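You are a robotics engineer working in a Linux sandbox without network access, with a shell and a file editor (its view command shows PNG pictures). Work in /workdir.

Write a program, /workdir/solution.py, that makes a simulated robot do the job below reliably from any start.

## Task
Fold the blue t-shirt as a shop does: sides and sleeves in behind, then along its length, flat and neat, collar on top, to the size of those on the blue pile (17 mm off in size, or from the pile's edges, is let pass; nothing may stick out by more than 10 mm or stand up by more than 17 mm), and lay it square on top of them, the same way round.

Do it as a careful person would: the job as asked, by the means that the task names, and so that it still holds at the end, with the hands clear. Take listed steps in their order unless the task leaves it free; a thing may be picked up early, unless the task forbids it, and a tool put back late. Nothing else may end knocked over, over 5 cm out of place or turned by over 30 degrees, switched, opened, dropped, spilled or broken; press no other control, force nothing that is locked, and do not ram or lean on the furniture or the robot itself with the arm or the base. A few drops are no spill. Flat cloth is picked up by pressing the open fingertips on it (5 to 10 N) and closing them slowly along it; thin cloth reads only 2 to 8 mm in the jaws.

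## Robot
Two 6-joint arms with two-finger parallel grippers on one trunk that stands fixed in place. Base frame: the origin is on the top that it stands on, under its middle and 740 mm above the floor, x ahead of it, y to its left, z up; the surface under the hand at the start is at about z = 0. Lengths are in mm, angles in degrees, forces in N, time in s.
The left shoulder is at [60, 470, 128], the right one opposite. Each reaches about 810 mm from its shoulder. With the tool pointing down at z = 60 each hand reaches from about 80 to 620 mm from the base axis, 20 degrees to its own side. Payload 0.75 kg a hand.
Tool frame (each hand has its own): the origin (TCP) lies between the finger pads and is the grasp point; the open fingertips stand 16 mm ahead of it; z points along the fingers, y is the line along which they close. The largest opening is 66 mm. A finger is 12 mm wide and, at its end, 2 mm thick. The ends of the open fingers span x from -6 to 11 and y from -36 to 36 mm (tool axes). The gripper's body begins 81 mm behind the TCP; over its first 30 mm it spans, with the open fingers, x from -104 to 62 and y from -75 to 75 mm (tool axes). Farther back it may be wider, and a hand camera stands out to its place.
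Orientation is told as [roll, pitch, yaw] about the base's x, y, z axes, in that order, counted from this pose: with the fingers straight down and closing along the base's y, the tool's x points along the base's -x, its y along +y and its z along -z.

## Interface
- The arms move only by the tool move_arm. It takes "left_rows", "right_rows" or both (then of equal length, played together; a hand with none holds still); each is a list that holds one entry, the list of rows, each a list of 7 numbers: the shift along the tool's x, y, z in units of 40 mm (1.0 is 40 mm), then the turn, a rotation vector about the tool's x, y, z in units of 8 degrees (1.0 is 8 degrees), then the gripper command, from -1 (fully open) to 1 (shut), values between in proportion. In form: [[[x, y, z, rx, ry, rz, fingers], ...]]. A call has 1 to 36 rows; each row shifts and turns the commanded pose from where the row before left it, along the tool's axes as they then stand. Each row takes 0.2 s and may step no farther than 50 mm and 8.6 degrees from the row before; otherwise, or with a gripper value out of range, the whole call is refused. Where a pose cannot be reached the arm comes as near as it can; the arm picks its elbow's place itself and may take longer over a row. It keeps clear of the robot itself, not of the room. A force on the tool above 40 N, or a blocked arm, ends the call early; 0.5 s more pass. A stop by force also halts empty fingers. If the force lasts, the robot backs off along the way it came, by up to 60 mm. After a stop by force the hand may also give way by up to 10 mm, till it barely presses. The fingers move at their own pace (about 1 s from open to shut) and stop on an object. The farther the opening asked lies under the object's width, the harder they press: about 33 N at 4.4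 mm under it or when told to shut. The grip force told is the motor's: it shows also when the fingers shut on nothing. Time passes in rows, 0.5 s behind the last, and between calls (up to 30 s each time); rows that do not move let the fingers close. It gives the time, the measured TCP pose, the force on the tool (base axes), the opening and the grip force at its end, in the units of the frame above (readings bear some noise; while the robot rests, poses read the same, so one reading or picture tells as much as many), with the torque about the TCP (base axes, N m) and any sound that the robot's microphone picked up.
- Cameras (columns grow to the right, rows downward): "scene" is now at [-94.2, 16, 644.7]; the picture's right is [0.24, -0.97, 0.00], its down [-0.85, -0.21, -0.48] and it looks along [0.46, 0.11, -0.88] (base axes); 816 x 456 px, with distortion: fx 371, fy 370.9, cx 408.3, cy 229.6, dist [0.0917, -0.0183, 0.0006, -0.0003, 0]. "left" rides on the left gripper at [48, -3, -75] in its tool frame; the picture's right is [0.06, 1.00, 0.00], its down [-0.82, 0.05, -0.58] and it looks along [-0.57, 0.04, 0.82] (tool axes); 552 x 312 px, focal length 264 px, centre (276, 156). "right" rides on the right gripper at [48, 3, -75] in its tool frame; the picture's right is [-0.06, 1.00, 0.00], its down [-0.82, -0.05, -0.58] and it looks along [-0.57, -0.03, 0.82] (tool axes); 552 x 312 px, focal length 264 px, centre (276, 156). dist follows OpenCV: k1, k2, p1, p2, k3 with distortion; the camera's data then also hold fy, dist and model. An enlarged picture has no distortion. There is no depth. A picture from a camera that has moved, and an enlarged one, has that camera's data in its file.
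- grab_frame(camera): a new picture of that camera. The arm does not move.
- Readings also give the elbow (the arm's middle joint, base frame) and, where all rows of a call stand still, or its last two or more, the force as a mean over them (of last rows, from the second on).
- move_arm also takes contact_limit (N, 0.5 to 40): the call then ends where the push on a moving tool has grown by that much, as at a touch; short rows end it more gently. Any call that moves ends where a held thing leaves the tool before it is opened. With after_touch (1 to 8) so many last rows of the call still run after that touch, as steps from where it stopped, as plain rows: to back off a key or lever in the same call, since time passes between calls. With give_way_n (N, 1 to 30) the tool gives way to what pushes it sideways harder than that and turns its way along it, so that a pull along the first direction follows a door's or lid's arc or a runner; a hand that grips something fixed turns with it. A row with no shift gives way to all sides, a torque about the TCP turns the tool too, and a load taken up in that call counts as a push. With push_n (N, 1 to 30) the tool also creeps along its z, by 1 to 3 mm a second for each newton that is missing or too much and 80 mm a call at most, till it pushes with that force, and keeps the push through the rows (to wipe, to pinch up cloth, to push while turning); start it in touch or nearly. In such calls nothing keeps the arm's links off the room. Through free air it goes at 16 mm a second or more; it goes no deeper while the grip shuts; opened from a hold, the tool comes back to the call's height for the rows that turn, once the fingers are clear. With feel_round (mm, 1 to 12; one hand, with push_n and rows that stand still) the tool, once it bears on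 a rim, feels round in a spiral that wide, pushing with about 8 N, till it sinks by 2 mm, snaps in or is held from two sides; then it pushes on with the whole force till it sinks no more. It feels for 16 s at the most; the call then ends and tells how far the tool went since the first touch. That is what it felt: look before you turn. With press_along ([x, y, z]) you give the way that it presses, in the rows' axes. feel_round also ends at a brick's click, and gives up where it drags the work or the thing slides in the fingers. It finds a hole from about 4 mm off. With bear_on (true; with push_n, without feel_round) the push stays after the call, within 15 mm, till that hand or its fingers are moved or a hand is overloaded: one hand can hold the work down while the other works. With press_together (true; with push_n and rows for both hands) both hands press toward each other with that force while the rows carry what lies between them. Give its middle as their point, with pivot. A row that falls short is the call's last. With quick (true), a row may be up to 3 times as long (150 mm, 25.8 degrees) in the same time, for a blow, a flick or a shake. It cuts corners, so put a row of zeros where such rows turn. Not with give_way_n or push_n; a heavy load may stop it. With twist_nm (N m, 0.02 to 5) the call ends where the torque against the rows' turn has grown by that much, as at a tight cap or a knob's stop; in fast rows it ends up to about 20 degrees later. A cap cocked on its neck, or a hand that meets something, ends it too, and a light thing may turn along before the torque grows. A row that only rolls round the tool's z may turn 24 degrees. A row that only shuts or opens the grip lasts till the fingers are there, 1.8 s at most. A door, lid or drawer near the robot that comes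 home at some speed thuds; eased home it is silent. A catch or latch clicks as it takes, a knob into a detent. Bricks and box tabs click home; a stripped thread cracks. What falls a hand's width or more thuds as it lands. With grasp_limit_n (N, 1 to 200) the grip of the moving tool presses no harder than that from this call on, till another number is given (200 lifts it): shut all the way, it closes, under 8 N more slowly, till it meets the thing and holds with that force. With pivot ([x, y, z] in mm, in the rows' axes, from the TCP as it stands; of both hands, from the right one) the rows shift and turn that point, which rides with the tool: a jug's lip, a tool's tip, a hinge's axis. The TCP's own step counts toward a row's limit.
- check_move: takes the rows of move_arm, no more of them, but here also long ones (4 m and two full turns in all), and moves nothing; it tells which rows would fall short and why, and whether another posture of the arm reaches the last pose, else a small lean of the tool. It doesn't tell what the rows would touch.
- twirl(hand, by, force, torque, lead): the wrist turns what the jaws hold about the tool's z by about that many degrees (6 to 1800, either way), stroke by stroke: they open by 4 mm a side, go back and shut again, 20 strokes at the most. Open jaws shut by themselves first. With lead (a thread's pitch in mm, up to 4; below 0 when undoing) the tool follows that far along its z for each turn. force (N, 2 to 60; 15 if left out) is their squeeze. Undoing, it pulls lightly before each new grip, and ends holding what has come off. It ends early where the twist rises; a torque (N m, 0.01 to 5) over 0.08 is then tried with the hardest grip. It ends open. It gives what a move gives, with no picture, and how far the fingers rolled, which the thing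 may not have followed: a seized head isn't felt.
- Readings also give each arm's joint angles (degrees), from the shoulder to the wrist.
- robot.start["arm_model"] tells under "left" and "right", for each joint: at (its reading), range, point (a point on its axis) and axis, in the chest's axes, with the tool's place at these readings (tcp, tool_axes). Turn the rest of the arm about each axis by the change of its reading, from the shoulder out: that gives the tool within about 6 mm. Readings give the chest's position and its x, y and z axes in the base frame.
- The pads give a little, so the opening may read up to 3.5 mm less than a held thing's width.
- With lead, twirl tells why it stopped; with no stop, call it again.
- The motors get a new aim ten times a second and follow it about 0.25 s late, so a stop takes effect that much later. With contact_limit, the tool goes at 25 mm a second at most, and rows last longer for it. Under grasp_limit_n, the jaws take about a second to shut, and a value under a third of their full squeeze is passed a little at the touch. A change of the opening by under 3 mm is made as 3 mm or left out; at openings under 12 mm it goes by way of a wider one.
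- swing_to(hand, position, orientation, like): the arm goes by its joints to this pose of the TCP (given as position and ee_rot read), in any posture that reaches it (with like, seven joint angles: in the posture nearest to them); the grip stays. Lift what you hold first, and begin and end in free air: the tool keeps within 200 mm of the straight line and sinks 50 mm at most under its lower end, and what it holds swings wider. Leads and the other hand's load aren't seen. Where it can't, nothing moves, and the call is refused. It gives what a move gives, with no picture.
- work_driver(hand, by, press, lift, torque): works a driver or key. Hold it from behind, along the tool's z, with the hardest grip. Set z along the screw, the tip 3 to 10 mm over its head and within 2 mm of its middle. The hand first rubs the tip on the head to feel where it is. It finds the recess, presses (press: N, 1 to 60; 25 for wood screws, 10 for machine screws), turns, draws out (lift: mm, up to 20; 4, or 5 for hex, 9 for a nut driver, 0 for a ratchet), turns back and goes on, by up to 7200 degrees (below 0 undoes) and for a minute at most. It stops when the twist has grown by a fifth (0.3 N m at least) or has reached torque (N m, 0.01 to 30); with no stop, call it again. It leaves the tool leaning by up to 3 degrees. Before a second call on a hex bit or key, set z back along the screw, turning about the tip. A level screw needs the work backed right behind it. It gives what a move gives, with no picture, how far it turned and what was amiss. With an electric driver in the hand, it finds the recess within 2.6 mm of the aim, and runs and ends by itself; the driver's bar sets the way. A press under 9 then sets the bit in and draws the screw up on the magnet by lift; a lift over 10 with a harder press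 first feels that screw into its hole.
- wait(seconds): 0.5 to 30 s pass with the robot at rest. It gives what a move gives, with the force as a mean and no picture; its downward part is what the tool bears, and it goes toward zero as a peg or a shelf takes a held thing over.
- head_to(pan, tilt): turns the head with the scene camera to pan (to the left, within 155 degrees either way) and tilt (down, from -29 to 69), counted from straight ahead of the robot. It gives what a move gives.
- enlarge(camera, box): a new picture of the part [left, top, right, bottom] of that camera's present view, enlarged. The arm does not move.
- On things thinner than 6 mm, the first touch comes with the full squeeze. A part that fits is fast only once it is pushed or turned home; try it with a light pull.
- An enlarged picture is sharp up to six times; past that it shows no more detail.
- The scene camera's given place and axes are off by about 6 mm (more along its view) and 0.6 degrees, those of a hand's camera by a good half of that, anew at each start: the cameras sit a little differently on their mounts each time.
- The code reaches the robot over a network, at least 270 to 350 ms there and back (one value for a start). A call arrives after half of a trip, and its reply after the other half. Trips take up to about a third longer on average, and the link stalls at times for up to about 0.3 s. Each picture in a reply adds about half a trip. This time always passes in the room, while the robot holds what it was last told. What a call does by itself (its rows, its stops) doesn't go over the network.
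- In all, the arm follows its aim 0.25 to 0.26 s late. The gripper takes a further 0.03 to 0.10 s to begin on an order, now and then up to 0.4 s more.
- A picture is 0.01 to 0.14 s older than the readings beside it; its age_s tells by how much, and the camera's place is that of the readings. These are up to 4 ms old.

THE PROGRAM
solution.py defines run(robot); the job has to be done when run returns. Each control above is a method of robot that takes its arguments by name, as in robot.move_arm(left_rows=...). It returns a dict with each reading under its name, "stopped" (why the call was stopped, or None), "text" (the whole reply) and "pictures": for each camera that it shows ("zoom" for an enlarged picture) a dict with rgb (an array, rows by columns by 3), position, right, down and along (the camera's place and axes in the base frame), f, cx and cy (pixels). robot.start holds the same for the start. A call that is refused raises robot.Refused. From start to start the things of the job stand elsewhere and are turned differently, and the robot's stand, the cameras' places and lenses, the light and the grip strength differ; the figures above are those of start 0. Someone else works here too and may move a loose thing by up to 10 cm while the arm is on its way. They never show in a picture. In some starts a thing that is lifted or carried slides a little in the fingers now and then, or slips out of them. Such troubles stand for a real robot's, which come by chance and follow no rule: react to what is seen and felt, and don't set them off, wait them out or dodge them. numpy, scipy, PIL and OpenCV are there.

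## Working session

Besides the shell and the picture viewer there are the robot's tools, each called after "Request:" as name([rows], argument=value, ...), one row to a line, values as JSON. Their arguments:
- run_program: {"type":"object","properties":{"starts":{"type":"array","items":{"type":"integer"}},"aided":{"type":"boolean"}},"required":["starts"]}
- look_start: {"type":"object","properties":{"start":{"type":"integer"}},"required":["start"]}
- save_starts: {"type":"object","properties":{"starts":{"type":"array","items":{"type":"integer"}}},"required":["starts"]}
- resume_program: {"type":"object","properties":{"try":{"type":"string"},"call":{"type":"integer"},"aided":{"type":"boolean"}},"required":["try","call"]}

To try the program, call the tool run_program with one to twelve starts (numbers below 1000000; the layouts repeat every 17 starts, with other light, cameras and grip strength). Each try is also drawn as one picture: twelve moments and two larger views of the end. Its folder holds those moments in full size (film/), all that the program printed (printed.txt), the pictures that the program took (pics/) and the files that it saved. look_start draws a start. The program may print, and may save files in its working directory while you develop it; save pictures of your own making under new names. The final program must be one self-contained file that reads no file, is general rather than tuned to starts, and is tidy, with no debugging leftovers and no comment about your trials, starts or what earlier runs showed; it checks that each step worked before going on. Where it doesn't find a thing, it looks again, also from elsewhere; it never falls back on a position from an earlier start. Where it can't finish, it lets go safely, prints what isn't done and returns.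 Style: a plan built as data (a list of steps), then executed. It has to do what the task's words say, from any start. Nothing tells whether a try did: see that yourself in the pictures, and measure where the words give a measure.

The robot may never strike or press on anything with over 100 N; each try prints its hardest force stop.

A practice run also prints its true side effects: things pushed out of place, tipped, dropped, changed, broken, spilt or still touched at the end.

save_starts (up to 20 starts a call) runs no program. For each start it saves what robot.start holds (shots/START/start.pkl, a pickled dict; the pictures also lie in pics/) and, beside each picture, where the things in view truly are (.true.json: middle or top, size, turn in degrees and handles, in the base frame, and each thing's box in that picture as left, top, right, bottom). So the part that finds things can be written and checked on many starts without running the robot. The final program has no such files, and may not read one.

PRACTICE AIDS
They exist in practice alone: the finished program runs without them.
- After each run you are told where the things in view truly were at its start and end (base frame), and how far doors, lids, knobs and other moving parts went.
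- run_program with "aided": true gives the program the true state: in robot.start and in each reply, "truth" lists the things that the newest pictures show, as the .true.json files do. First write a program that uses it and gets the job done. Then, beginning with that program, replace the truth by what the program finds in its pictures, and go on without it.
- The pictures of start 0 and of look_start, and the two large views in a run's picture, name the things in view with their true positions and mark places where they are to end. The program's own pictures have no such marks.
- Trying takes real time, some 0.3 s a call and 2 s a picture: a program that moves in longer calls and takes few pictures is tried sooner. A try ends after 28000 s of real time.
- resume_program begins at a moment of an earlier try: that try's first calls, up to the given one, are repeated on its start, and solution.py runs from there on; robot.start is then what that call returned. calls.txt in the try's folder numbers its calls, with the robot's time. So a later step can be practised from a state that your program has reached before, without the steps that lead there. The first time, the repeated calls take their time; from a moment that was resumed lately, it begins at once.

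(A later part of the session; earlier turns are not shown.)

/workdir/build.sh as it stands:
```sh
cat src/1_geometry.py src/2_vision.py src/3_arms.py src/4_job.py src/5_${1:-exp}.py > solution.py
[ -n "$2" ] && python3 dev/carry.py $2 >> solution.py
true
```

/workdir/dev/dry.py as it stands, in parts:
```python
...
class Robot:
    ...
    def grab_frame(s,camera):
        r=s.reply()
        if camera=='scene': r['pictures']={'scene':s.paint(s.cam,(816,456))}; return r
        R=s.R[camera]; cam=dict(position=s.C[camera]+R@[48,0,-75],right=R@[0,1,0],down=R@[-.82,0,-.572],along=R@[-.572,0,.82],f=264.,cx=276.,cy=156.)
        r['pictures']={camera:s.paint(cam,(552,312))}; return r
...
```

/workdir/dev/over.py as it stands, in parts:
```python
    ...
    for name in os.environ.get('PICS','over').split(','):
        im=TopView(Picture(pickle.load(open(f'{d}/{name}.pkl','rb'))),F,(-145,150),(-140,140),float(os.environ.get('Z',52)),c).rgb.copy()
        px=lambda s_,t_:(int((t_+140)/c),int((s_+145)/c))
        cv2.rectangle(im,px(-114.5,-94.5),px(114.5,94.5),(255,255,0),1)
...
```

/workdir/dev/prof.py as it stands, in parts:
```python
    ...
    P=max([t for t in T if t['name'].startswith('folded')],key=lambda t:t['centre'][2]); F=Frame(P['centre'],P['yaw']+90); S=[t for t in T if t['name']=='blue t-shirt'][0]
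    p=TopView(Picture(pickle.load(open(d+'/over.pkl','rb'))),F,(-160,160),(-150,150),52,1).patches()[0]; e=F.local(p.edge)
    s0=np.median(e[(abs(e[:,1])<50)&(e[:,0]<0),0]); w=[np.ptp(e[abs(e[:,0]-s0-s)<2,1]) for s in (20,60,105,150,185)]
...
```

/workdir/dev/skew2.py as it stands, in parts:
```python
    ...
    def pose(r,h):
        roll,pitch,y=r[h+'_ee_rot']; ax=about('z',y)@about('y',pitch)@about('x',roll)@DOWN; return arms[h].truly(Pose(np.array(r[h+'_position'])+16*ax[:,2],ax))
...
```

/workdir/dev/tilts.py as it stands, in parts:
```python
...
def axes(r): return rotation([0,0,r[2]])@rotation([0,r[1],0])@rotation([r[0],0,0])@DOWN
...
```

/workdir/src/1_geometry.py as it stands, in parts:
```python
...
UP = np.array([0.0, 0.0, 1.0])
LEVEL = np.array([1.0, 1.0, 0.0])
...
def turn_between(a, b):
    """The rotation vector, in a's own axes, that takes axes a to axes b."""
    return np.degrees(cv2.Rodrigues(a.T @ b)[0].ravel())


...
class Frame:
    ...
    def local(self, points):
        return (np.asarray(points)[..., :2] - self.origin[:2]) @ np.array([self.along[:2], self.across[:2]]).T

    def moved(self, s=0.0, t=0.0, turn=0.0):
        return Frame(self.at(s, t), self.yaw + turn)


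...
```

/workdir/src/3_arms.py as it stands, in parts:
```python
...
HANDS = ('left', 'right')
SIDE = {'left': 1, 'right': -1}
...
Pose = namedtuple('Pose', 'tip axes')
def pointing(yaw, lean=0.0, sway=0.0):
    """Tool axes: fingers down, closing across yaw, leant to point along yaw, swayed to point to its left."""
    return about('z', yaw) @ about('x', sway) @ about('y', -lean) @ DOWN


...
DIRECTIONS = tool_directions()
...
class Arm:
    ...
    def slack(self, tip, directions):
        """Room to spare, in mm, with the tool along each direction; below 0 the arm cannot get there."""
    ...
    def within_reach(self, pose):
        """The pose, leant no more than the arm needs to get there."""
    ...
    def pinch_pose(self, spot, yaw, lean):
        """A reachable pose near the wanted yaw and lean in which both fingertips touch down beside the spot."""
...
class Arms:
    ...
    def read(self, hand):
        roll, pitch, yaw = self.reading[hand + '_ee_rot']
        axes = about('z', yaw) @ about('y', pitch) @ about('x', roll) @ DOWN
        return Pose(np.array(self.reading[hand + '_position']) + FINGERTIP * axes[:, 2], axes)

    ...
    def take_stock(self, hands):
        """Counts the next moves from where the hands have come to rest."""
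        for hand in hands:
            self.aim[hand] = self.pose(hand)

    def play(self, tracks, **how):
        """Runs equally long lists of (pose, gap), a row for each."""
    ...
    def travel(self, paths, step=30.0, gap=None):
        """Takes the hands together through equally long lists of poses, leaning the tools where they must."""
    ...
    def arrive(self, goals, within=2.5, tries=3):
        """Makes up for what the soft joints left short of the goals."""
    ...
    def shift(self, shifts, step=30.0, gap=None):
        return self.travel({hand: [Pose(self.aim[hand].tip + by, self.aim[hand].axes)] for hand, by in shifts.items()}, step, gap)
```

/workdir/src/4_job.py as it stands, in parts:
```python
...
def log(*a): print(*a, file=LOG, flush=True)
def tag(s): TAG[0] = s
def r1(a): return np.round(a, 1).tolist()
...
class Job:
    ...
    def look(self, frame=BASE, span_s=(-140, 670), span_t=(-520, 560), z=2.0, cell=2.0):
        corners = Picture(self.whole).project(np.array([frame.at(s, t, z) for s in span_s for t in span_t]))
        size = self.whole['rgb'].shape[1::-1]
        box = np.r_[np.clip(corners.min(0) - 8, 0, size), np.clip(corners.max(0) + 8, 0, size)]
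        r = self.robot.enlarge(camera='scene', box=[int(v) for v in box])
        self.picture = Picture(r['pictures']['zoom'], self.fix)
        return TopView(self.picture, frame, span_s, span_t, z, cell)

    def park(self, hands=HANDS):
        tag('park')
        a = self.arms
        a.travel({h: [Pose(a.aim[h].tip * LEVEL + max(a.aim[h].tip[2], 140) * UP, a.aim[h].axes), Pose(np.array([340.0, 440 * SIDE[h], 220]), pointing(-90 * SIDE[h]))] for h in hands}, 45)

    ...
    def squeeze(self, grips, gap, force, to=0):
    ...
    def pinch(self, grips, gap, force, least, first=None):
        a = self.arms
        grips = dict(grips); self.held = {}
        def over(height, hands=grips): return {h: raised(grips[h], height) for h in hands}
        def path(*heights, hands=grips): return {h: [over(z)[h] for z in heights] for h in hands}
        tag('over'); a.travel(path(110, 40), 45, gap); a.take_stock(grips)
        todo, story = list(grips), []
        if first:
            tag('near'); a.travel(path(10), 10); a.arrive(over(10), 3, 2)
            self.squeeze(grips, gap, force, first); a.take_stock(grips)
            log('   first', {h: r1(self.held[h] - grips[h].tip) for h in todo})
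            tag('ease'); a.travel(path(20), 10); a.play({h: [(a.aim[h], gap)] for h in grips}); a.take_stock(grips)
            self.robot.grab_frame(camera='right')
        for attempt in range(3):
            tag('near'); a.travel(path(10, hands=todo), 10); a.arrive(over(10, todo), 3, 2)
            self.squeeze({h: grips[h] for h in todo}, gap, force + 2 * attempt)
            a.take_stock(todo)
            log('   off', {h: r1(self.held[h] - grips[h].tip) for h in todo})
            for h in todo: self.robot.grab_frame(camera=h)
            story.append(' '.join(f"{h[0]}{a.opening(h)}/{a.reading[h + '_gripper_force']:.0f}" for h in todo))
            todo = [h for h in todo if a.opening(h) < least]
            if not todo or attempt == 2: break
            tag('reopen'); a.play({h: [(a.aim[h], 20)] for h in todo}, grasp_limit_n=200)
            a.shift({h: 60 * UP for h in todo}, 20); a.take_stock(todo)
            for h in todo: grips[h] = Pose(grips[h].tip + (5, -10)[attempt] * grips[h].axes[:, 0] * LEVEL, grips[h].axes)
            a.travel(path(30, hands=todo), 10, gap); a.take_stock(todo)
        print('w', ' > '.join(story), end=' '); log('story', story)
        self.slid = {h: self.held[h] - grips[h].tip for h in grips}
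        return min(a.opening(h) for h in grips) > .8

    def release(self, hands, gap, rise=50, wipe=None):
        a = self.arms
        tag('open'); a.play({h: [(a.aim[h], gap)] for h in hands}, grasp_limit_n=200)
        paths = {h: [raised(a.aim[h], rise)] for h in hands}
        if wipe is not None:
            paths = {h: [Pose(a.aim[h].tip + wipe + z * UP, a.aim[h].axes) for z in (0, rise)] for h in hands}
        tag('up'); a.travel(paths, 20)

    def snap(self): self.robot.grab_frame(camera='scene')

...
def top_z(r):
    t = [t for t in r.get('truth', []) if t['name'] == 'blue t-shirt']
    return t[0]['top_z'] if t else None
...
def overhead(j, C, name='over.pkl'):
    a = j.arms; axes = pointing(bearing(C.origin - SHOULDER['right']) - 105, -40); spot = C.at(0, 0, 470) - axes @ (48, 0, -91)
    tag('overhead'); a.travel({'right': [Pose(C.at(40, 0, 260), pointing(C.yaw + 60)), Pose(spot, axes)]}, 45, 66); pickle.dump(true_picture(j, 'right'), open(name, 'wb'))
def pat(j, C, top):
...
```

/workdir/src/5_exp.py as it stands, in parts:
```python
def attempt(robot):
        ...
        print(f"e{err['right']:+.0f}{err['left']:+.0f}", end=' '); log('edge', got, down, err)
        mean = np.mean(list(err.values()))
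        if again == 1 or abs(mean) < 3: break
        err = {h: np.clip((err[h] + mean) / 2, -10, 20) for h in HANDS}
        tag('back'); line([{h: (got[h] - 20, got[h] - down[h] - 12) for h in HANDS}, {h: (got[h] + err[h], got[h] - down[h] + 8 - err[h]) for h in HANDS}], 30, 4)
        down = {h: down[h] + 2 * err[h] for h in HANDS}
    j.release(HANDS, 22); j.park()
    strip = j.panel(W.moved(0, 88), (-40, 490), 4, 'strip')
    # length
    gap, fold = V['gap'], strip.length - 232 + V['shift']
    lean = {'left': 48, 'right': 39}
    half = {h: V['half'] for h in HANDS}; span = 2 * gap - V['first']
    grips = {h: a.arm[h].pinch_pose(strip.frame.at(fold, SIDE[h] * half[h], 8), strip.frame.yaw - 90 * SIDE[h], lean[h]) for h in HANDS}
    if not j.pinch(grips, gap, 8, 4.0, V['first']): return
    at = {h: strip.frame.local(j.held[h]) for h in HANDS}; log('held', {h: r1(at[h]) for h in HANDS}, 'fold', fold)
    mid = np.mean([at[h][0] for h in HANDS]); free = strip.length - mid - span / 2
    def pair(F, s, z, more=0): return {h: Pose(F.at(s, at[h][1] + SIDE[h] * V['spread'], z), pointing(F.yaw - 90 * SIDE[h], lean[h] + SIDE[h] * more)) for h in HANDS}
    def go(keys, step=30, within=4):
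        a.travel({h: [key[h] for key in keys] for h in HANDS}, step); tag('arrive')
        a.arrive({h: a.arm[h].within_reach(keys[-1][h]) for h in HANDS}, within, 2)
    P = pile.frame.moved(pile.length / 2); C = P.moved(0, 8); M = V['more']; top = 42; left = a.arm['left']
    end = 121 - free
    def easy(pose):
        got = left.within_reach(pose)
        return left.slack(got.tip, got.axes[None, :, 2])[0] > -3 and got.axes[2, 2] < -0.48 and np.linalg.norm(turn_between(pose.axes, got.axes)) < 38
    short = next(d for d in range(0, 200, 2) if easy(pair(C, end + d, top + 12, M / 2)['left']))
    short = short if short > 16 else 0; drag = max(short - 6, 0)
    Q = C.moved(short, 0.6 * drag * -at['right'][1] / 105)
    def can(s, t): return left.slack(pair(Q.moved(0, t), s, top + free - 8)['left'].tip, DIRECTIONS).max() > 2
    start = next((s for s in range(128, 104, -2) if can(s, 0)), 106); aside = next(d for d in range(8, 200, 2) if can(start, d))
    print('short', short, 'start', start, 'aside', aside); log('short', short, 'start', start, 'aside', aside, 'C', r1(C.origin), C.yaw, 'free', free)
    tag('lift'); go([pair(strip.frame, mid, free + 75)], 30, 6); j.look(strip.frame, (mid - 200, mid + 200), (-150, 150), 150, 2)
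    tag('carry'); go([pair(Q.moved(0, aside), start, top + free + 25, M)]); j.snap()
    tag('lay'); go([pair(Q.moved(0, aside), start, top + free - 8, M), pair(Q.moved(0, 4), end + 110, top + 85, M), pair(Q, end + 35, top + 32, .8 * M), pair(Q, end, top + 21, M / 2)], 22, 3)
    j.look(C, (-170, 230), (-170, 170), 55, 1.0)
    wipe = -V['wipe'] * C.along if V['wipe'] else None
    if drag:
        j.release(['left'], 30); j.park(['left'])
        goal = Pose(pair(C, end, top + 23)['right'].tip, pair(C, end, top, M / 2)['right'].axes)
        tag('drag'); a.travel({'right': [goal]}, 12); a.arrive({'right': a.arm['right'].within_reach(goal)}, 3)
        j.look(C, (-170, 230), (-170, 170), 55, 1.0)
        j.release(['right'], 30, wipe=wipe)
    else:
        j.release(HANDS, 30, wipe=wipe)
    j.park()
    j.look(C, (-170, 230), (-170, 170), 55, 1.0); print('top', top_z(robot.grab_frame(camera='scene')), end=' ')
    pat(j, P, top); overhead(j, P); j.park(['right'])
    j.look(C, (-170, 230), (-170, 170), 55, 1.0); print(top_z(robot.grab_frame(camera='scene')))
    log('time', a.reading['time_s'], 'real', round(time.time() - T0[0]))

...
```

View /tmp/t.png

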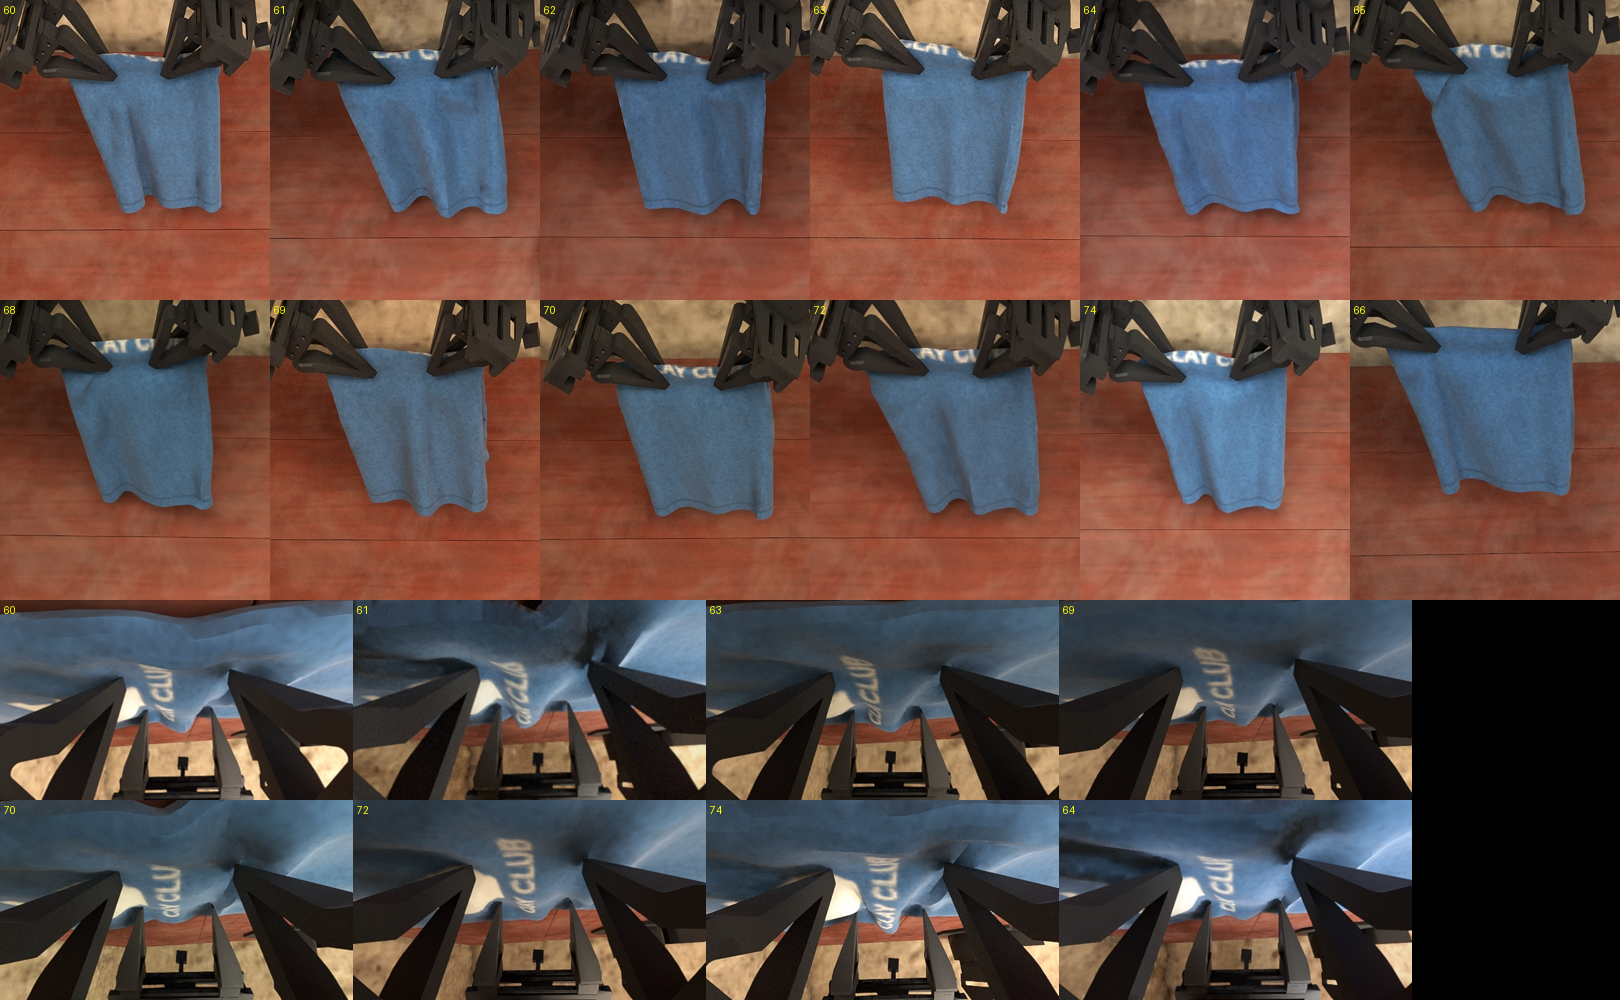

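```bash
cd /workdir && cp src/5_exp.py dev/exp20.py && python3 - <<'E'
s=open('src/4_job.py').read()
s=s.replace("""            self.squeeze(grips, gap, force, first); a.take_stock(grips)
""","""            self.squeeze(grips, gap, force - 2, first); a.take_stock(grips)
            line = grips['left'].axes[:, 1]; moved = np.mean([(a.aim[h].tip - self.held[h]) @ line for h in grips]) * line
            drift = {h: (self.held[h] - grips[h].tip) * LEVEL for h in grips}; log('   moved', r1(moved))
""")
s=s.replace("""            tag('ease'); a.travel(path(20), 10); a.play({h: [(a.aim[h], gap)] for h in grips}); a.take_stock(grips)
""","""            grips = {h: Pose(grips[h].tip + moved, grips[h].axes) for h in grips}; self.moved = moved + np.mean(list(drift.values()), axis=0) * 0
            tag('ease'); a.travel(path(34), 12); a.arrive(over(28), 8, 2); a.play({h: [(a.aim[h], gap)] for h in grips}); a.take_stock(grips)
""")
open('src/4_job.py','w').write(s)
s=open('src/5_exp.py').read()
s=s[:s.index("    # length")]+'''    # length
    gap, fold = V['gap'], strip.length - 232 + V['shift']
    lean = {'left': 48, 'right': 39}; span = 2 * gap - V['first']
    P = pile.frame.moved(pile.length / 2); C = P.moved(0, 8); top = 42; left = a.arm['left']
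    free = strip.length - fold - span / 2
    def can(s, t): return left.slack(C.at(s, t, top + free - 8), DIRECTIONS).max() > 2
    half = {'right': V['half'], 'left': next((t for t in range(V['half'], 72, 2) if can(112, t + 4)), 72)}
    grips = {h: a.arm[h].pinch_pose(strip.frame.at(fold, SIDE[h] * half[h], 8), strip.frame.yaw - 90 * SIDE[h], lean[h]) for h in HANDS}
    if not j.pinch(grips, gap, 8, 4.0, V['first']): return
    at = {h: strip.frame.local(j.held[h] - j.moved) for h in HANDS}; log('held', {h: r1(at[h]) for h in HANDS}, 'fold', fold)
    mid = np.mean([at[h][0] for h in HANDS]); free = strip.length - mid - span / 2
    def pair(F, s, z): return {h: Pose(F.at(s, at[h][1] + SIDE[h] * V['spread'], z), pointing(F.yaw - 90 * SIDE[h], lean[h])) for h in HANDS}
    def go(keys, step=30, within=4, hands=HANDS):
        a.travel({h: [key[h] for key in keys] for h in hands}, step); tag('arrive')
        a.arrive({h: a.arm[h].within_reach(keys[-1][h]) for h in hands}, within, 2)
    end = 116 - free
    def easy(pose):
        got = left.within_reach(pose)
        return left.slack(got.tip, got.axes[None, :, 2])[0] > -3 and got.axes[2, 2] < -0.48 and np.linalg.norm(turn_between(pose.axes, got.axes)) < 38
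    tl = at['left'][1] + V['spread']
    start = next((s for s in range(124, 104, -2) if can(s, tl + 8)), 106); aside = next(d for d in range(8, 200, 2) if can(start, tl + d))
    def way(d): return pair(C.moved(0, np.interp(d, (0, 35, 110, start - end), (0, 0, 4, aside))), end + d, top + np.interp(d, (0, 35, 110, start - end), (21, 32, 85, free - 8)))
    short = 0 if any(easy(way(d)['left']) for d in (0, 14)) else next(d for d in range(0, 200, 2) if easy(way(d)['left']))
    print('short', short, 'start', start, 'aside', aside, 'half', half['left']); log('short', short, 'start', start, 'aside', aside, 'C', r1(C.origin), C.yaw, 'free', free)
    tag('lift'); go([pair(strip.frame, mid, free + 75)], 30, 6); j.look(strip.frame, (mid - 200, mid + 200), (-150, 150), 150, 2)
    tag('carry'); go([pair(C.moved(0, aside), start, top + free + 25)]); j.snap()
    tag('lay'); go([way(d) for d in (start - end, 110, 35) if d > short] + [way(short)], 22, 3)
    j.look(C, (-170, 230), (-170, 170), 55, 1.0)
    wipe = -V['wipe'] * C.along
    if short:
        tag('open'); a.play({'left': [(a.aim['left'], 34)]}, grasp_limit_n=200)
        a.shift({'left': -60 * a.aim['left'].axes[:, 2] + 30 * UP}, 15); j.park(['left']); a.take_stock(['right'])
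        j.look(C, (-170, 230), (-170, 170), 55, 1.0)
        tag('drag'); go([way(d) for d in (110, 35, 0) if d < short], 15, 3, ['right'])
        j.look(C, (-170, 230), (-170, 170), 55, 1.0)
        j.release(['right'], 30, wipe=wipe)
    else:
        j.release(HANDS, 30, wipe=wipe)
    j.park()
    j.look(C, (-170, 230), (-170, 170), 55, 1.0); print('top', top_z(robot.grab_frame(camera='scene')), end=' ')
    pat(j, P, top); overhead(j, P); j.park(['right'])
    j.look(C, (-170, 230), (-170, 170), 55, 1.0); print(top_z(robot.grab_frame(camera='scene')))
    log('time', a.reading['time_s'], 'real', round(time.time() - T0[0]))

VARIANTS = {None: dict(name='K', hem=154, collar=176, taut=-4, dl=14, gap=66, half=36, first=22, spread=6, wipe=44, drag=0, shift=-2)}
for k in (2, 4, 7, 9): VARIANTS[k] = dict(VARIANTS[None], name='L', half=42, first=12, wipe=48)
'''
open('src/5_exp.py','w').write(s)
E
sh build.sh && timeout 550 python3 dev/dry.py 0 1 3 12 14 15 16 2>&1 | grep -v '^top' | cut -c1-200
```

```text
===== 0
0 K w l3.5/0 r3.5/0 e+20-2 e-9-9 strip: o=[135.2, 131.6] yaw=-3.0 L=443 w0=177 w1=177 out=1 skew=0
w l6/0 r6/0 short 48 start 124 aside 8 half 36
===== 1
1 K w l3.5/0 r3.5/0 e+20-2 e-9-9 strip: o=[132.6, 131.2] yaw=-3.0 L=443 w0=177 w1=176 out=1 skew=0
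w l6/0 r6/0 short 0 start 124 aside 8 half 36
===== 3
3 K w l3.5/0 r3.5/0 e+20-2 e-9-9 strip: o=[134.2, 132.0] yaw=-3.2 L=443 w0=177 w1=176 out=1 skew=-0
w l6/0 r6/0 short 36 start 124 aside 8 half 36
===== 12
12 K w l3.5/0 r3.5/0 e+20-2 e-9-9 strip: o=[133.4, 131.4] yaw=-2.9 L=443 w0=177 w1=177 out=1 skew=0
w l6/0 r6/0 short 0 start 106 aside 42 half 72
===== 14
14 K w l3.5/0 r3.5/0 e+20-2 e-9-9 strip: o=[132.2, 131.8] yaw=-3.0 L=444 w0=177 w1=176 out=1 skew=0
w l6/0 r6/0 short 46 start 124 aside 8 half 36
===== 15
15 K w l3.5/0 r3.5/0 e+20-2 e-9-9 strip: o=[134.5, 131.4] yaw=-2.9 L=444 w0=177 w1=176 out=1 skew=0
w l6/0 r6/0 short 0 start 124 aside 8 half 36
===== 16
16 K w l3.5/0 r3.5/0 e+20-3 e-9-9 strip: o=[136.2, 130.6] yaw=-3.0 L=443 w0=177 w1=177 out=1 skew=1
w l6/0 r6/0 short 112 start 124 aside 8 half 36
```

Request:
run_program(starts=[71,73,75,77,80,82,83,84,85,86,87,89], aided=true)

```text
start 71: the program ran to its end; ended at 216 s after 111 calls; force stops 0; side effects: none; picture: runs/021_start71/film.png
truly, at the start (base frame, mm): blue t-shirt middle [299.0, 110.0, 2.0], its own corners (two of the hem, then the upper outer ends) [[81.0, 295.0, 2.0], [55.0, -37.0, 2.0], [394.0, -150.0, 3.0], [433.0, 353.0, 3.0]], the middle of its top edge [501.0, 95.0, 2.0], 100% lying open; folded blue t-shirt middle [108.0, -236.0, 31.0], turned -94.0 degrees; folded blue t-shirt middle [117.0, -249.0, 10.0], turned -97.0 degrees
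truly, at the end (base frame, mm): blue t-shirt middle [102.0, -250.0, 54.0], its own corners (two of the hem, then the upper outer ends) [[160.0, -265.0, 51.0], [155.0, -288.0, 51.0], [171.0, -206.0, 60.0], [145.0, -266.0, 50.0]], the middle of its top edge [215.0, -289.0, 43.0], 26% lying open; folded blue t-shirt middle [108.0, -236.0, 31.0], turned -94.0 degrees; folded blue t-shirt middle [117.0, -249.0, 10.0], turned -97.0 degrees
3 K w l4.4/5 r3.6/10 e+2-3 strip: o=[126.3, 84.7] yaw=0.9 L=440 w0=154 w1=183 out=4 skew=-2
w l7.8/12 r7.0/15 short 40 start 124 aside 8 half 36
top 92.0 79.0

start 73: the program ran to its end; ended at 217 s after 105 calls; force stops 0; side effects: none; picture: runs/021_start73/film.png
truly, at the start (base frame, mm): blue t-shirt middle [277.0, 122.0, 2.0], its own corners (two of the hem, then the upper outer ends) [[9.0, 220.0, 2.0], [98.0, -101.0, 2.0], [455.0, -91.0, 3.0], [320.0, 395.0, 3.0]], the middle of its top edge [472.0, 176.0, 2.0], 100% lying open; folded blue t-shirt middle [168.0, -257.0, 31.0], turned -114.0 degrees; folded blue t-shirt middle [173.0, -264.0, 10.0], turned -117.0 degrees
truly, at the end (base frame, mm): blue t-shirt middle [143.0, -245.0, 53.0], its own corners (two of the hem, then the upper outer ends) [[229.0, -286.0, 45.0], [199.0, -311.0, 51.0], [216.0, -216.0, 60.0], [184.0, -299.0, 51.0]], the middle of its top edge [235.0, -305.0, 43.0], 27% lying open; folded blue t-shirt middle [168.0, -257.0, 31.0], turned -115.0 degrees; folded blue t-shirt middle [173.0, -264.0, 10.0], turned -117.0 degrees
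5 K w l3.4/21 r3.1/21 e+2-3 strip: o=[127.7, 84.4] yaw=1.2 L=439 w0=156 w1=179 out=4 skew=3
w l6.8/19 r6.8/24 short 0 start 124 aside 8 half 36
top 86.0 73.0

start 75: the program ran to its end; ended at 213 s after 110 calls; force stops 0; side effects: none; picture: runs/021_start75/film.png
truly, at the start (base frame, mm): blue t-shirt middle [289.0, 208.0, 2.0], its own corners (two of the hem, then the upper outer ends) [[24.0, 313.0, 2.0], [105.0, -10.0, 2.0], [462.0, -9.0, 3.0], [339.0, 480.0, 3.0]], the middle of its top edge [486.0, 257.0, 2.0], 100% lying open; folded blue t-shirt middle [250.0, -201.0, 31.0], turned -82.0 degrees; folded blue t-shirt middle [264.0, -202.0, 10.0], turned -85.0 degrees
truly, at the end (base frame, mm): blue t-shirt middle [217.0, -205.0, 55.0], its own corners (two of the hem, then the upper outer ends) [[285.0, -155.0, 52.0], [282.0, -216.0, 47.0], [269.0, -141.0, 61.0], [250.0, -259.0, 66.0]], the middle of its top edge [324.0, -190.0, 43.0], 25% lying open; folded blue t-shirt middle [250.0, -201.0, 31.0], turned -82.0 degrees; folded blue t-shirt middle [264.0, -202.0, 10.0], turned -85.0 degrees
7 L w l3.4/21 r3.4/20 e+16+1 e+2-6 strip: o=[130.5, 109.6] yaw=-1.7 L=443 w0=152 w1=183 out=4 skew=-12
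w l6.7/23 r7.0/25 short 0 start 124 aside 8 half 42
top 84.0 77.0

start 77: the program ran to its end; ended at 218 s after 104 calls; force stops 0; side effects: none; picture: runs/021_start77/film.png
truly, at the start (base frame, mm): blue t-shirt middle [286.0, 111.0, 2.0], its own corners (two of the hem, then the upper outer ends) [[18.0, 209.0, 2.0], [107.0, -112.0, 2.0], [464.0, -102.0, 3.0], [329.0, 384.0, 3.0]], the middle of its top edge [481.0, 165.0, 2.0], 100% lying open; folded blue t-shirt middle [201.0, -236.0, 31.0], turned -113.0 degrees; folded blue t-shirt middle [206.0, -242.0, 10.0], turned -115.0 degrees
truly, at the end (base frame, mm): blue t-shirt middle [165.0, -217.0, 51.0], its own corners (two of the hem, then the upper outer ends) [[257.0, -248.0, 49.0], [213.0, -288.0, 53.0], [238.0, -184.0, 56.0], [167.0, -287.0, 52.0]], the middle of its top edge [266.0, -269.0, 43.0], 27% lying open; folded blue t-shirt middle [201.0, -235.0, 31.0], turned -113.0 degrees; folded blue t-shirt middle [206.0, -242.0, 10.0], turned -115.0 degrees
9 L w l3.5/21 r3.6/21 e+8-8 strip: o=[124.3, 88.7] yaw=0.2 L=441 w0=163 w1=173 out=2 skew=-9
w l6.9/19 r6.6/24 short 0 start 124 aside 8 half 42
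top 74.0 67.0

start 80: the program ran to its end; ended at 213 s after 105 calls; force stops 0; side effects: none; picture: runs/021_start80/film.png
truly, at the start (base frame, mm): blue t-shirt middle [271.0, 131.0, 2.0], its own corners (two of the hem, then the upper outer ends) [[1.0, 222.0, 2.0], [99.0, -96.0, 2.0], [455.0, -77.0, 3.0], [305.0, 405.0, 2.0]], the middle of its top edge [465.0, 190.0, 2.0], 100% lying open; folded blue t-shirt middle [263.0, -305.0, 31.0], turned -114.0 degrees; folded blue t-shirt middle [268.0, -311.0, 10.0], turned -117.0 degrees
truly, at the end (base frame, mm): blue t-shirt middle [249.0, -282.0, 53.0], its own corners (two of the hem, then the upper outer ends) [[344.0, -267.0, 48.0], [294.0, -337.0, 49.0], [315.0, -300.0, 60.0], [304.0, -287.0, 53.0]], the middle of its top edge [349.0, -325.0, 50.0], 28% lying open; folded blue t-shirt middle [263.0, -305.0, 31.0], turned -114.0 degrees; folded blue t-shirt middle [268.0, -311.0, 10.0], turned -117.0 degrees
12 K w l3.4/27 r3.1/24 e+2+2 strip: o=[127.1, 86.4] yaw=1.3 L=437 w0=148 w1=188 out=5 skew=-3
w l5.4/27 r6.5/23 short 0 start 106 aside 34 half 72
top 81.0 74.0

start 82: the program ran to its end; ended at 215 s after 110 calls; force stops 0; side effects: none; picture: runs/021_start82/film.png
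truly, at the start (base frame, mm): blue t-shirt middle [276.0, 171.0, 2.0], its own corners (two of the hem, then the upper outer ends) [[-4.0, 226.0, 2.0], [134.0, -77.0, 2.0], [485.0, -11.0, 3.0], [275.0, 448.0, 3.0]], the middle of its top edge [460.0, 255.0, 2.0], 100% lying open
truly, at the end (base frame, mm): blue t-shirt middle [74.0, -189.0, 53.0], its own corners (two of the hem, then the upper outer ends) [[158.0, -186.0, 54.0], [148.0, -207.0, 55.0], [129.0, -130.0, 56.0], [105.0, -263.0, 53.0]], the middle of its top edge [184.0, -194.0, 43.0], 26% lying open; folded blue t-shirt middle [89.0, -184.0, 31.0], turned -92.0 degrees; folded blue t-shirt middle [100.0, -194.0, 10.0], turned -94.0 degrees
14 K w l3.4/21 r3.4/21 e+5-5 strip: o=[125.1, 88.0] yaw=0.5 L=435 w0=160 w1=173 out=4 skew=-14
w l6.0/26 r7.8/19 short 42 start 124 aside 8 half 36
top 80.0 68.0

start 83: the program ran to its end; ended at 210 s after 105 calls; force stops 0; side effects: none; picture: runs/021_start83/film.png
truly, at the start (base frame, mm): blue t-shirt middle [276.0, 142.0, 2.0], its own corners (two of the hem, then the upper outer ends) [[15.0, 257.0, 2.0], [84.0, -69.0, 2.0], [441.0, -81.0, 3.0], [336.0, 413.0, 3.0]], the middle of its top edge [474.0, 184.0, 2.0], 100% lying open; folded blue t-shirt middle [246.0, -283.0, 31.0], turned -63.0 degrees; folded blue t-shirt middle [258.0, -289.0, 10.0], turned -66.0 degrees
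truly, at the end (base frame, mm): blue t-shirt middle [213.0, -298.0, 55.0], its own corners (two of the hem, then the upper outer ends) [[269.0, -273.0, 47.0], [272.0, -291.0, 48.0], [238.0, -224.0, 64.0], [262.0, -320.0, 65.0]], the middle of its top edge [297.0, -243.0, 43.0], 25% lying open; folded blue t-shirt middle [245.0, -283.0, 31.0], turned -63.0 degrees; folded blue t-shirt middle [258.0, -289.0, 10.0], turned -66.0 degrees
15 K w l3.6/20 r3.1/20 e+6-1 strip: o=[127.5, 88.9] yaw=0.9 L=437 w0=155 w1=186 out=4 skew=0
w l7.8/21 r7.3/24 short 0 start 124 aside 8 half 36
top 92.0 79.0

start 84: the program ran to its end; ended at 226 s after 118 calls; force stops 0; side effects: none; picture: runs/021_start84/film.png
truly, at the start (base frame, mm): blue t-shirt middle [248.0, 188.0, 2.0], its own corners (two of the hem, then the upper outer ends) [[-29.0, 258.0, 2.0], [94.0, -52.0, 2.0], [447.0, -4.0, 3.0], [261.0, 465.0, 3.0]], the middle of its top edge [436.0, 263.0, 2.0], 100% lying open; folded blue t-shirt middle [72.0, -223.0, 31.0], turned -72.0 degrees; folded blue t-shirt middle [85.0, -224.0, 10.0], turned -74.0 degrees
truly, at the end (base frame, mm): blue t-shirt middle [62.0, -237.0, 54.0], its own corners (two of the hem, then the upper outer ends) [[165.0, -193.0, 49.0], [181.0, -224.0, 52.0], [91.0, -181.0, 68.0], [72.0, -313.0, 46.0]], the middle of its top edge [158.0, -216.0, 56.0], 25% lying open; folded blue t-shirt middle [71.0, -223.0, 31.0], turned -72.0 degrees; folded blue t-shirt middle [85.0, -224.0, 10.0], turned -74.0 degrees
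16 K w l3.1/25 r3.1/25 e-8-15 e+1-10 strip: o=[124.8, 66.3] yaw=0.8 L=460 w0=154 w1=173 out=3 skew=-11
w l7.0/23 r7.9/23 short 110 start 124 aside 8 half 36
top 92.0 76.0

start 85: the program ran to its end; ended at 218 s after 110 calls; force stops 0; side effects: none; picture: runs/021_start85/film.png
truly, at the start (base frame, mm): blue t-shirt middle [290.0, 169.0, 2.0], its own corners (two of the hem, then the upper outer ends) [[40.0, 306.0, 2.0], [80.0, -24.0, 2.0], [434.0, -68.0, 3.0], [374.0, 433.0, 3.0]], the middle of its top edge [491.0, 193.0, 2.0], 100% lying open; folded blue t-shirt middle [136.0, -213.0, 31.0], turned -72.0 degrees; folded blue t-shirt middle [150.0, -214.0, 10.0], turned -74.0 degrees
truly, at the end (base frame, mm): blue t-shirt middle [132.0, -219.0, 53.0], its own corners (two of the hem, then the upper outer ends) [[212.0, -191.0, 51.0], [224.0, -227.0, 50.0], [162.0, -147.0, 56.0], [193.0, -258.0, 53.0]], the middle of its top edge [246.0, -193.0, 43.0], 27% lying open; folded blue t-shirt middle [136.0, -213.0, 31.0], turned -72.0 degrees; folded blue t-shirt middle [150.0, -214.0, 10.0], turned -74.0 degrees
0 K w l3.4/30 r2.9/30 e+5+1 strip: o=[126.9, 85.4] yaw=1.6 L=439 w0=156 w1=185 out=3 skew=-1
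w l6.4/22 r6.9/23 short 44 start 124 aside 8 half 36
top 77.0 68.0

start 86: the program ran to its end; ended at 203 s after 111 calls; force stops 0; side effects: none; picture: runs/021_start86/film.png
truly, at the start (base frame, mm): blue t-shirt middle [291.0, 87.0, 2.0], its own corners (two of the hem, then the upper outer ends) [[37.0, 216.0, 2.0], [87.0, -113.0, 2.0], [443.0, -145.0, 3.0], [366.0, 354.0, 3.0]], the middle of its top edge [492.0, 118.0, 2.0], 100% lying open; folded blue t-shirt middle [253.0, -287.0, 31.0], turned -92.0 degrees; folded blue t-shirt middle [263.0, -297.0, 10.0], turned -94.0 degrees
truly, at the end (base frame, mm): blue t-shirt middle [236.0, -282.0, 58.0], its own corners (two of the hem, then the upper outer ends) [[314.0, -284.0, 46.0], [287.0, -332.0, 57.0], [290.0, -225.0, 73.0], [280.0, -314.0, 60.0]], the middle of its top edge [337.0, -276.0, 43.0], 24% lying open; folded blue t-shirt middle [253.0, -287.0, 31.0], turned -92.0 degrees; folded blue t-shirt middle [263.0, -297.0, 10.0], turned -94.0 degrees
1 K w l3.3/21 r3.3/21 e+1-18 e+4-11 strip: o=[128.7, 77.4] yaw=-1.2 L=435 w0=154 w1=167 out=2 skew=-6
w l7.3/27 r6.3/24 short 0 start 124 aside 8 half 36
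top 96.0 94.0

start 87: the program ran to its end; ended at 226 s after 112 calls; force stops 0; side effects: none; picture: runs/021_start87/film.png
truly, at the start (base frame, mm): blue t-shirt middle [279.0, 216.0, 2.0], its own corners (two of the hem, then the upper outer ends) [[16.0, 328.0, 2.0], [90.0, 3.0, 2.0], [446.0, -5.0, 3.0], [335.0, 488.0, 3.0]], the middle of its top edge [477.0, 261.0, 2.0], 100% lying open; folded blue t-shirt middle [182.0, -240.0, 31.0], turned -83.0 degrees; folded blue t-shirt middle [196.0, -242.0, 10.0], turned -86.0 degrees
truly, at the end (base frame, mm): blue t-shirt middle [127.0, -248.0, 51.0], its own corners (two of the hem, then the upper outer ends) [[218.0, -199.0, 46.0], [202.0, -249.0, 48.0], [167.0, -184.0, 61.0], [160.0, -314.0, 54.0]], the middle of its top edge [235.0, -235.0, 43.0], 25% lying open; folded blue t-shirt middle [182.0, -240.0, 31.0], turned -83.0 degrees; folded blue t-shirt middle [196.0, -242.0, 10.0], turned -86.0 degrees
4 L w l3.4/20 r3.4/21 e+3-20 e+9-16 strip: o=[128.9, 82.0] yaw=-2.4 L=445 w0=164 w1=175 out=4 skew=-19
w l7.0/19 r8.5/19 short 0 start 124 aside 8 half 42
top 79.0 72.0

start 89: the program ran to its end; ended at 213 s after 109 calls; force stops 0; side effects: none; picture: runs/021_start89/film.png
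truly, at the start (base frame, mm): blue t-shirt middle [276.0, 220.0, 2.0], its own corners (two of the hem, then the upper outer ends) [[2.0, 301.0, 2.0], [112.0, -14.0, 2.0], [467.0, 20.0, 3.0], [301.0, 496.0, 3.0]], the middle of its top edge [467.0, 287.0, 2.0], 100% lying open; folded blue t-shirt middle [192.0, -231.0, 31.0], turned -89.0 degrees; folded blue t-shirt middle [203.0, -239.0, 10.0], turned -92.0 degrees
truly, at the end (base frame, mm): blue t-shirt middle [139.0, -219.0, 50.0], its own corners (two of the hem, then the upper outer ends) [[232.0, -201.0, 51.0], [211.0, -246.0, 50.0], [190.0, -157.0, 55.0], [169.0, -274.0, 53.0]], the middle of its top edge [252.0, -224.0, 43.0], 26% lying open; folded blue t-shirt middle [192.0, -231.0, 31.0], turned -90.0 degrees; folded blue t-shirt middle [203.0, -239.0, 10.0], turned -92.0 degrees
4 L w l3.6/21 r3.7/20 e+13-8 strip: o=[120.1, 90.3] yaw=-0.1 L=443 w0=167 w1=177 out=3 skew=-12
w l6.5/28 r6.3/28 short 0 start 124 aside 8 half 42
top 81.0 71.0
```

```bash
cd /workdir && sed -i 's/(-145,150),(-140,140)/(-165,140),(-140,140)/; s/int((s_+145)\/c)/int((s_+165)\/c)/' dev/over.py && sed -i 's/(-160,160),(-150,150),52/(-200,160),(-150,150),52/' dev/prof.py && python3 dev/over.py 021 71 73 75 77 80 82 83 84 85 86 87 89; python3 dev/prof.py 021; tail -n +1 runs/021_start89/log.txt | grep -A8 -E '^lay n' | cut -c1-130; grep -A8 -E '^up n' runs/021_start89/log.txt | tail -9 | cut -c1-130
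```

```text
  71 K strip 151 162 170 172 173 | grip s208 t+28 -27 | tipR 355 +70 tipL 338 -67 | packet 164 176 192 203 209 len 236 | c -5-14 top 79
  73 K strip 150 163 170 171 169 | grip s207 t+27 -25 | tipR 356 +66 tipL 336 -69 | packet 164 172 178 194 201 len 236 | c-28 +0 top 73
  75 L strip 153 160 172 173 175 | grip s212 t+34 -33 | tipR 354 +62 tipL 328 -71 | packet 171 169 176 182 182 len 233 | c-33 +1 top 77
  77 L strip 164 165 166 170 171 | grip s210 t+32 -34 | tipR 355 +58 tipL 331 -72 | packet 170 175 178 186 184 len 242 | c-40 +3 top 67
  80 K strip 150 159 169 176 176 | grip s206 t+64 -27 | tipR 353 +64 tipL 330 -52 | packet 170 177 192 212 216 len 233 | c-22+15 top 74
  82 K strip 158 163 168 168 166 | grip s203 t+27 -27 | tipR 357 +61 tipL 334 -84 | packet 164 164 175 183 186 len 231 | c-15 -6 top 68
  83 K strip 157 162 174 176 174 | grip s205 t+28 -27 | tipR 340 +61 tipL 331 -61 | packet 173 170 176 180 181 len 237 | c-35 +1 top 79
  84 K strip 154 159 164 167 163 | grip s229 t+28 -27 | tipR 359 +55 tipL 308 -78 | packet 171 178 189 199 175 len 211 | c-13-11 top 76
  85 K strip 151 164 173 175 169 | grip s206 t+27 -26 | tipR 359 +63 tipL 343 -69 | packet 169 173 182 189 191 len 238 | c -6 -4 top 68
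  86 K strip 153 157 162 164 160 | grip s204 t+28 -27 | tipR 346 +67 tipL 320 -51 | packet 170 167 168 177 174 len 234 | c-17 +4 top 94
  87 L strip 162 167 173 171 165 | grip s212 t+35 -34 | tipR 351 +54 tipL 315 -83 | packet 164 173 177 185 176 len 240 | c-56 -1 top 72
  89 L strip 167 169 175 174 172 | grip s210 t+34 -33 | tipR 350 +60 tipL 327 -76 | packet 173 186 187 187 186 len 244 | c-53+12 top 71
 avg   strip 156 163 170 171 169 | grip s209 t+33 -29 | tipR 353 +62 tipL 328 -69 | packet 169 173 181 190 188 len 235 | c-27 +0 top 75
lay n=13 t=160.8 real=1940
   l aim=[139.5, -184.0, 63.0] lag=[15.6, -0.5, 20.4] F=[-0.7, -12.0, -1.0] w=6.5 gf=26.8 r=[-21.9, -51.2, -80.6] q=[74, 38, 0, 75
   r aim=[141.1, -262.6, 63.0] lag=[11.1, 0.5, 5.4] F=[5.1, 12.6, 5.2] w=6.3 gf=27.5 r=[1.9, -33.5, 94.6] q=[40, -34, 0, 158, 42, 
arrive n=2 t=162.0 real=1970
   l aim=[139.5, -184.0, 63.0] lag=[4.6, 1.3, 2.8] F=[-3.1, -1.8, 0.9] w=6.3 gf=27.2 r=[-24.5, -49.2, -79.5] q=[74, 40, 0, 75, 61,
   r aim=[141.1, -262.6, 63.0] lag=[1.1, -0.0, 0.7] F=[0.6, 11.5, 3.6] w=6.3 gf=27.8 r=[3.4, -32.5, 95.5] q=[42, -34, 0, 159, 41, 
arrive n=1 t=163.1 real=1993
   l aim=[139.5, -184.0, 63.0] lag=[2.5, 0.3, 1.8] F=[-1.2, -4.1, 1.4] w=6.5 gf=27.1 r=[-24.3, -49.3, -79.8] q=[74, 40, 0, 75, 61,
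open n=1 t=169.4 real=2098
up n=5 t=171.2 real=2122
   l aim=[94.0, -184.6, 114.8] lag=[0.7, 4.4, -26.4] F=[-0.3, -1.4, -5.7] w=30.4 gf=0.0 r=[-40.1, -46.9, -80.1] q=[74, 43, 0, 68, 
   r aim=[93.7, -264.0, 113.2] lag=[-4.5, -10.4, -13.4] F=[-0.3, 1.5, -5.0] w=29.8 gf=0.0 r=[8.3, -24.9, 95.7] q=[56, -44, 0, 153,
park n=16 t=175.2 real=2140
   l aim=[340.0, 440.0, 220.0] lag=[2.7, -0.8, -8.4] F=[-6.1, -0.2, -5.6] w=30.4 gf=0.0 r=[-2.3, -1.7, -86.3] q=[6, -13, 0, 105, 2
   r aim=[340.0, -440.0, 220.0] lag=[-1.5, 0.3, -7.2] F=[-6.5, -1.0, -5.0] w=29.8 gf=0.0 r=[2.6, 5.0, 91.9] q=[8, -14, 0, 105, -5,
pat n=14 t=180.0 real=2147
   r aim=[102.7, -277.5, 107.0] lag=[-0.0, -7.0, -2.9] F=[0.9, 0.2, 4.1] w=49.6 gf=0.0 r=[-4.7, 3.9, 3.6] q=[72, -26, 0, 137, 2, 7
pat n=94 t=188.0 real=2203
```

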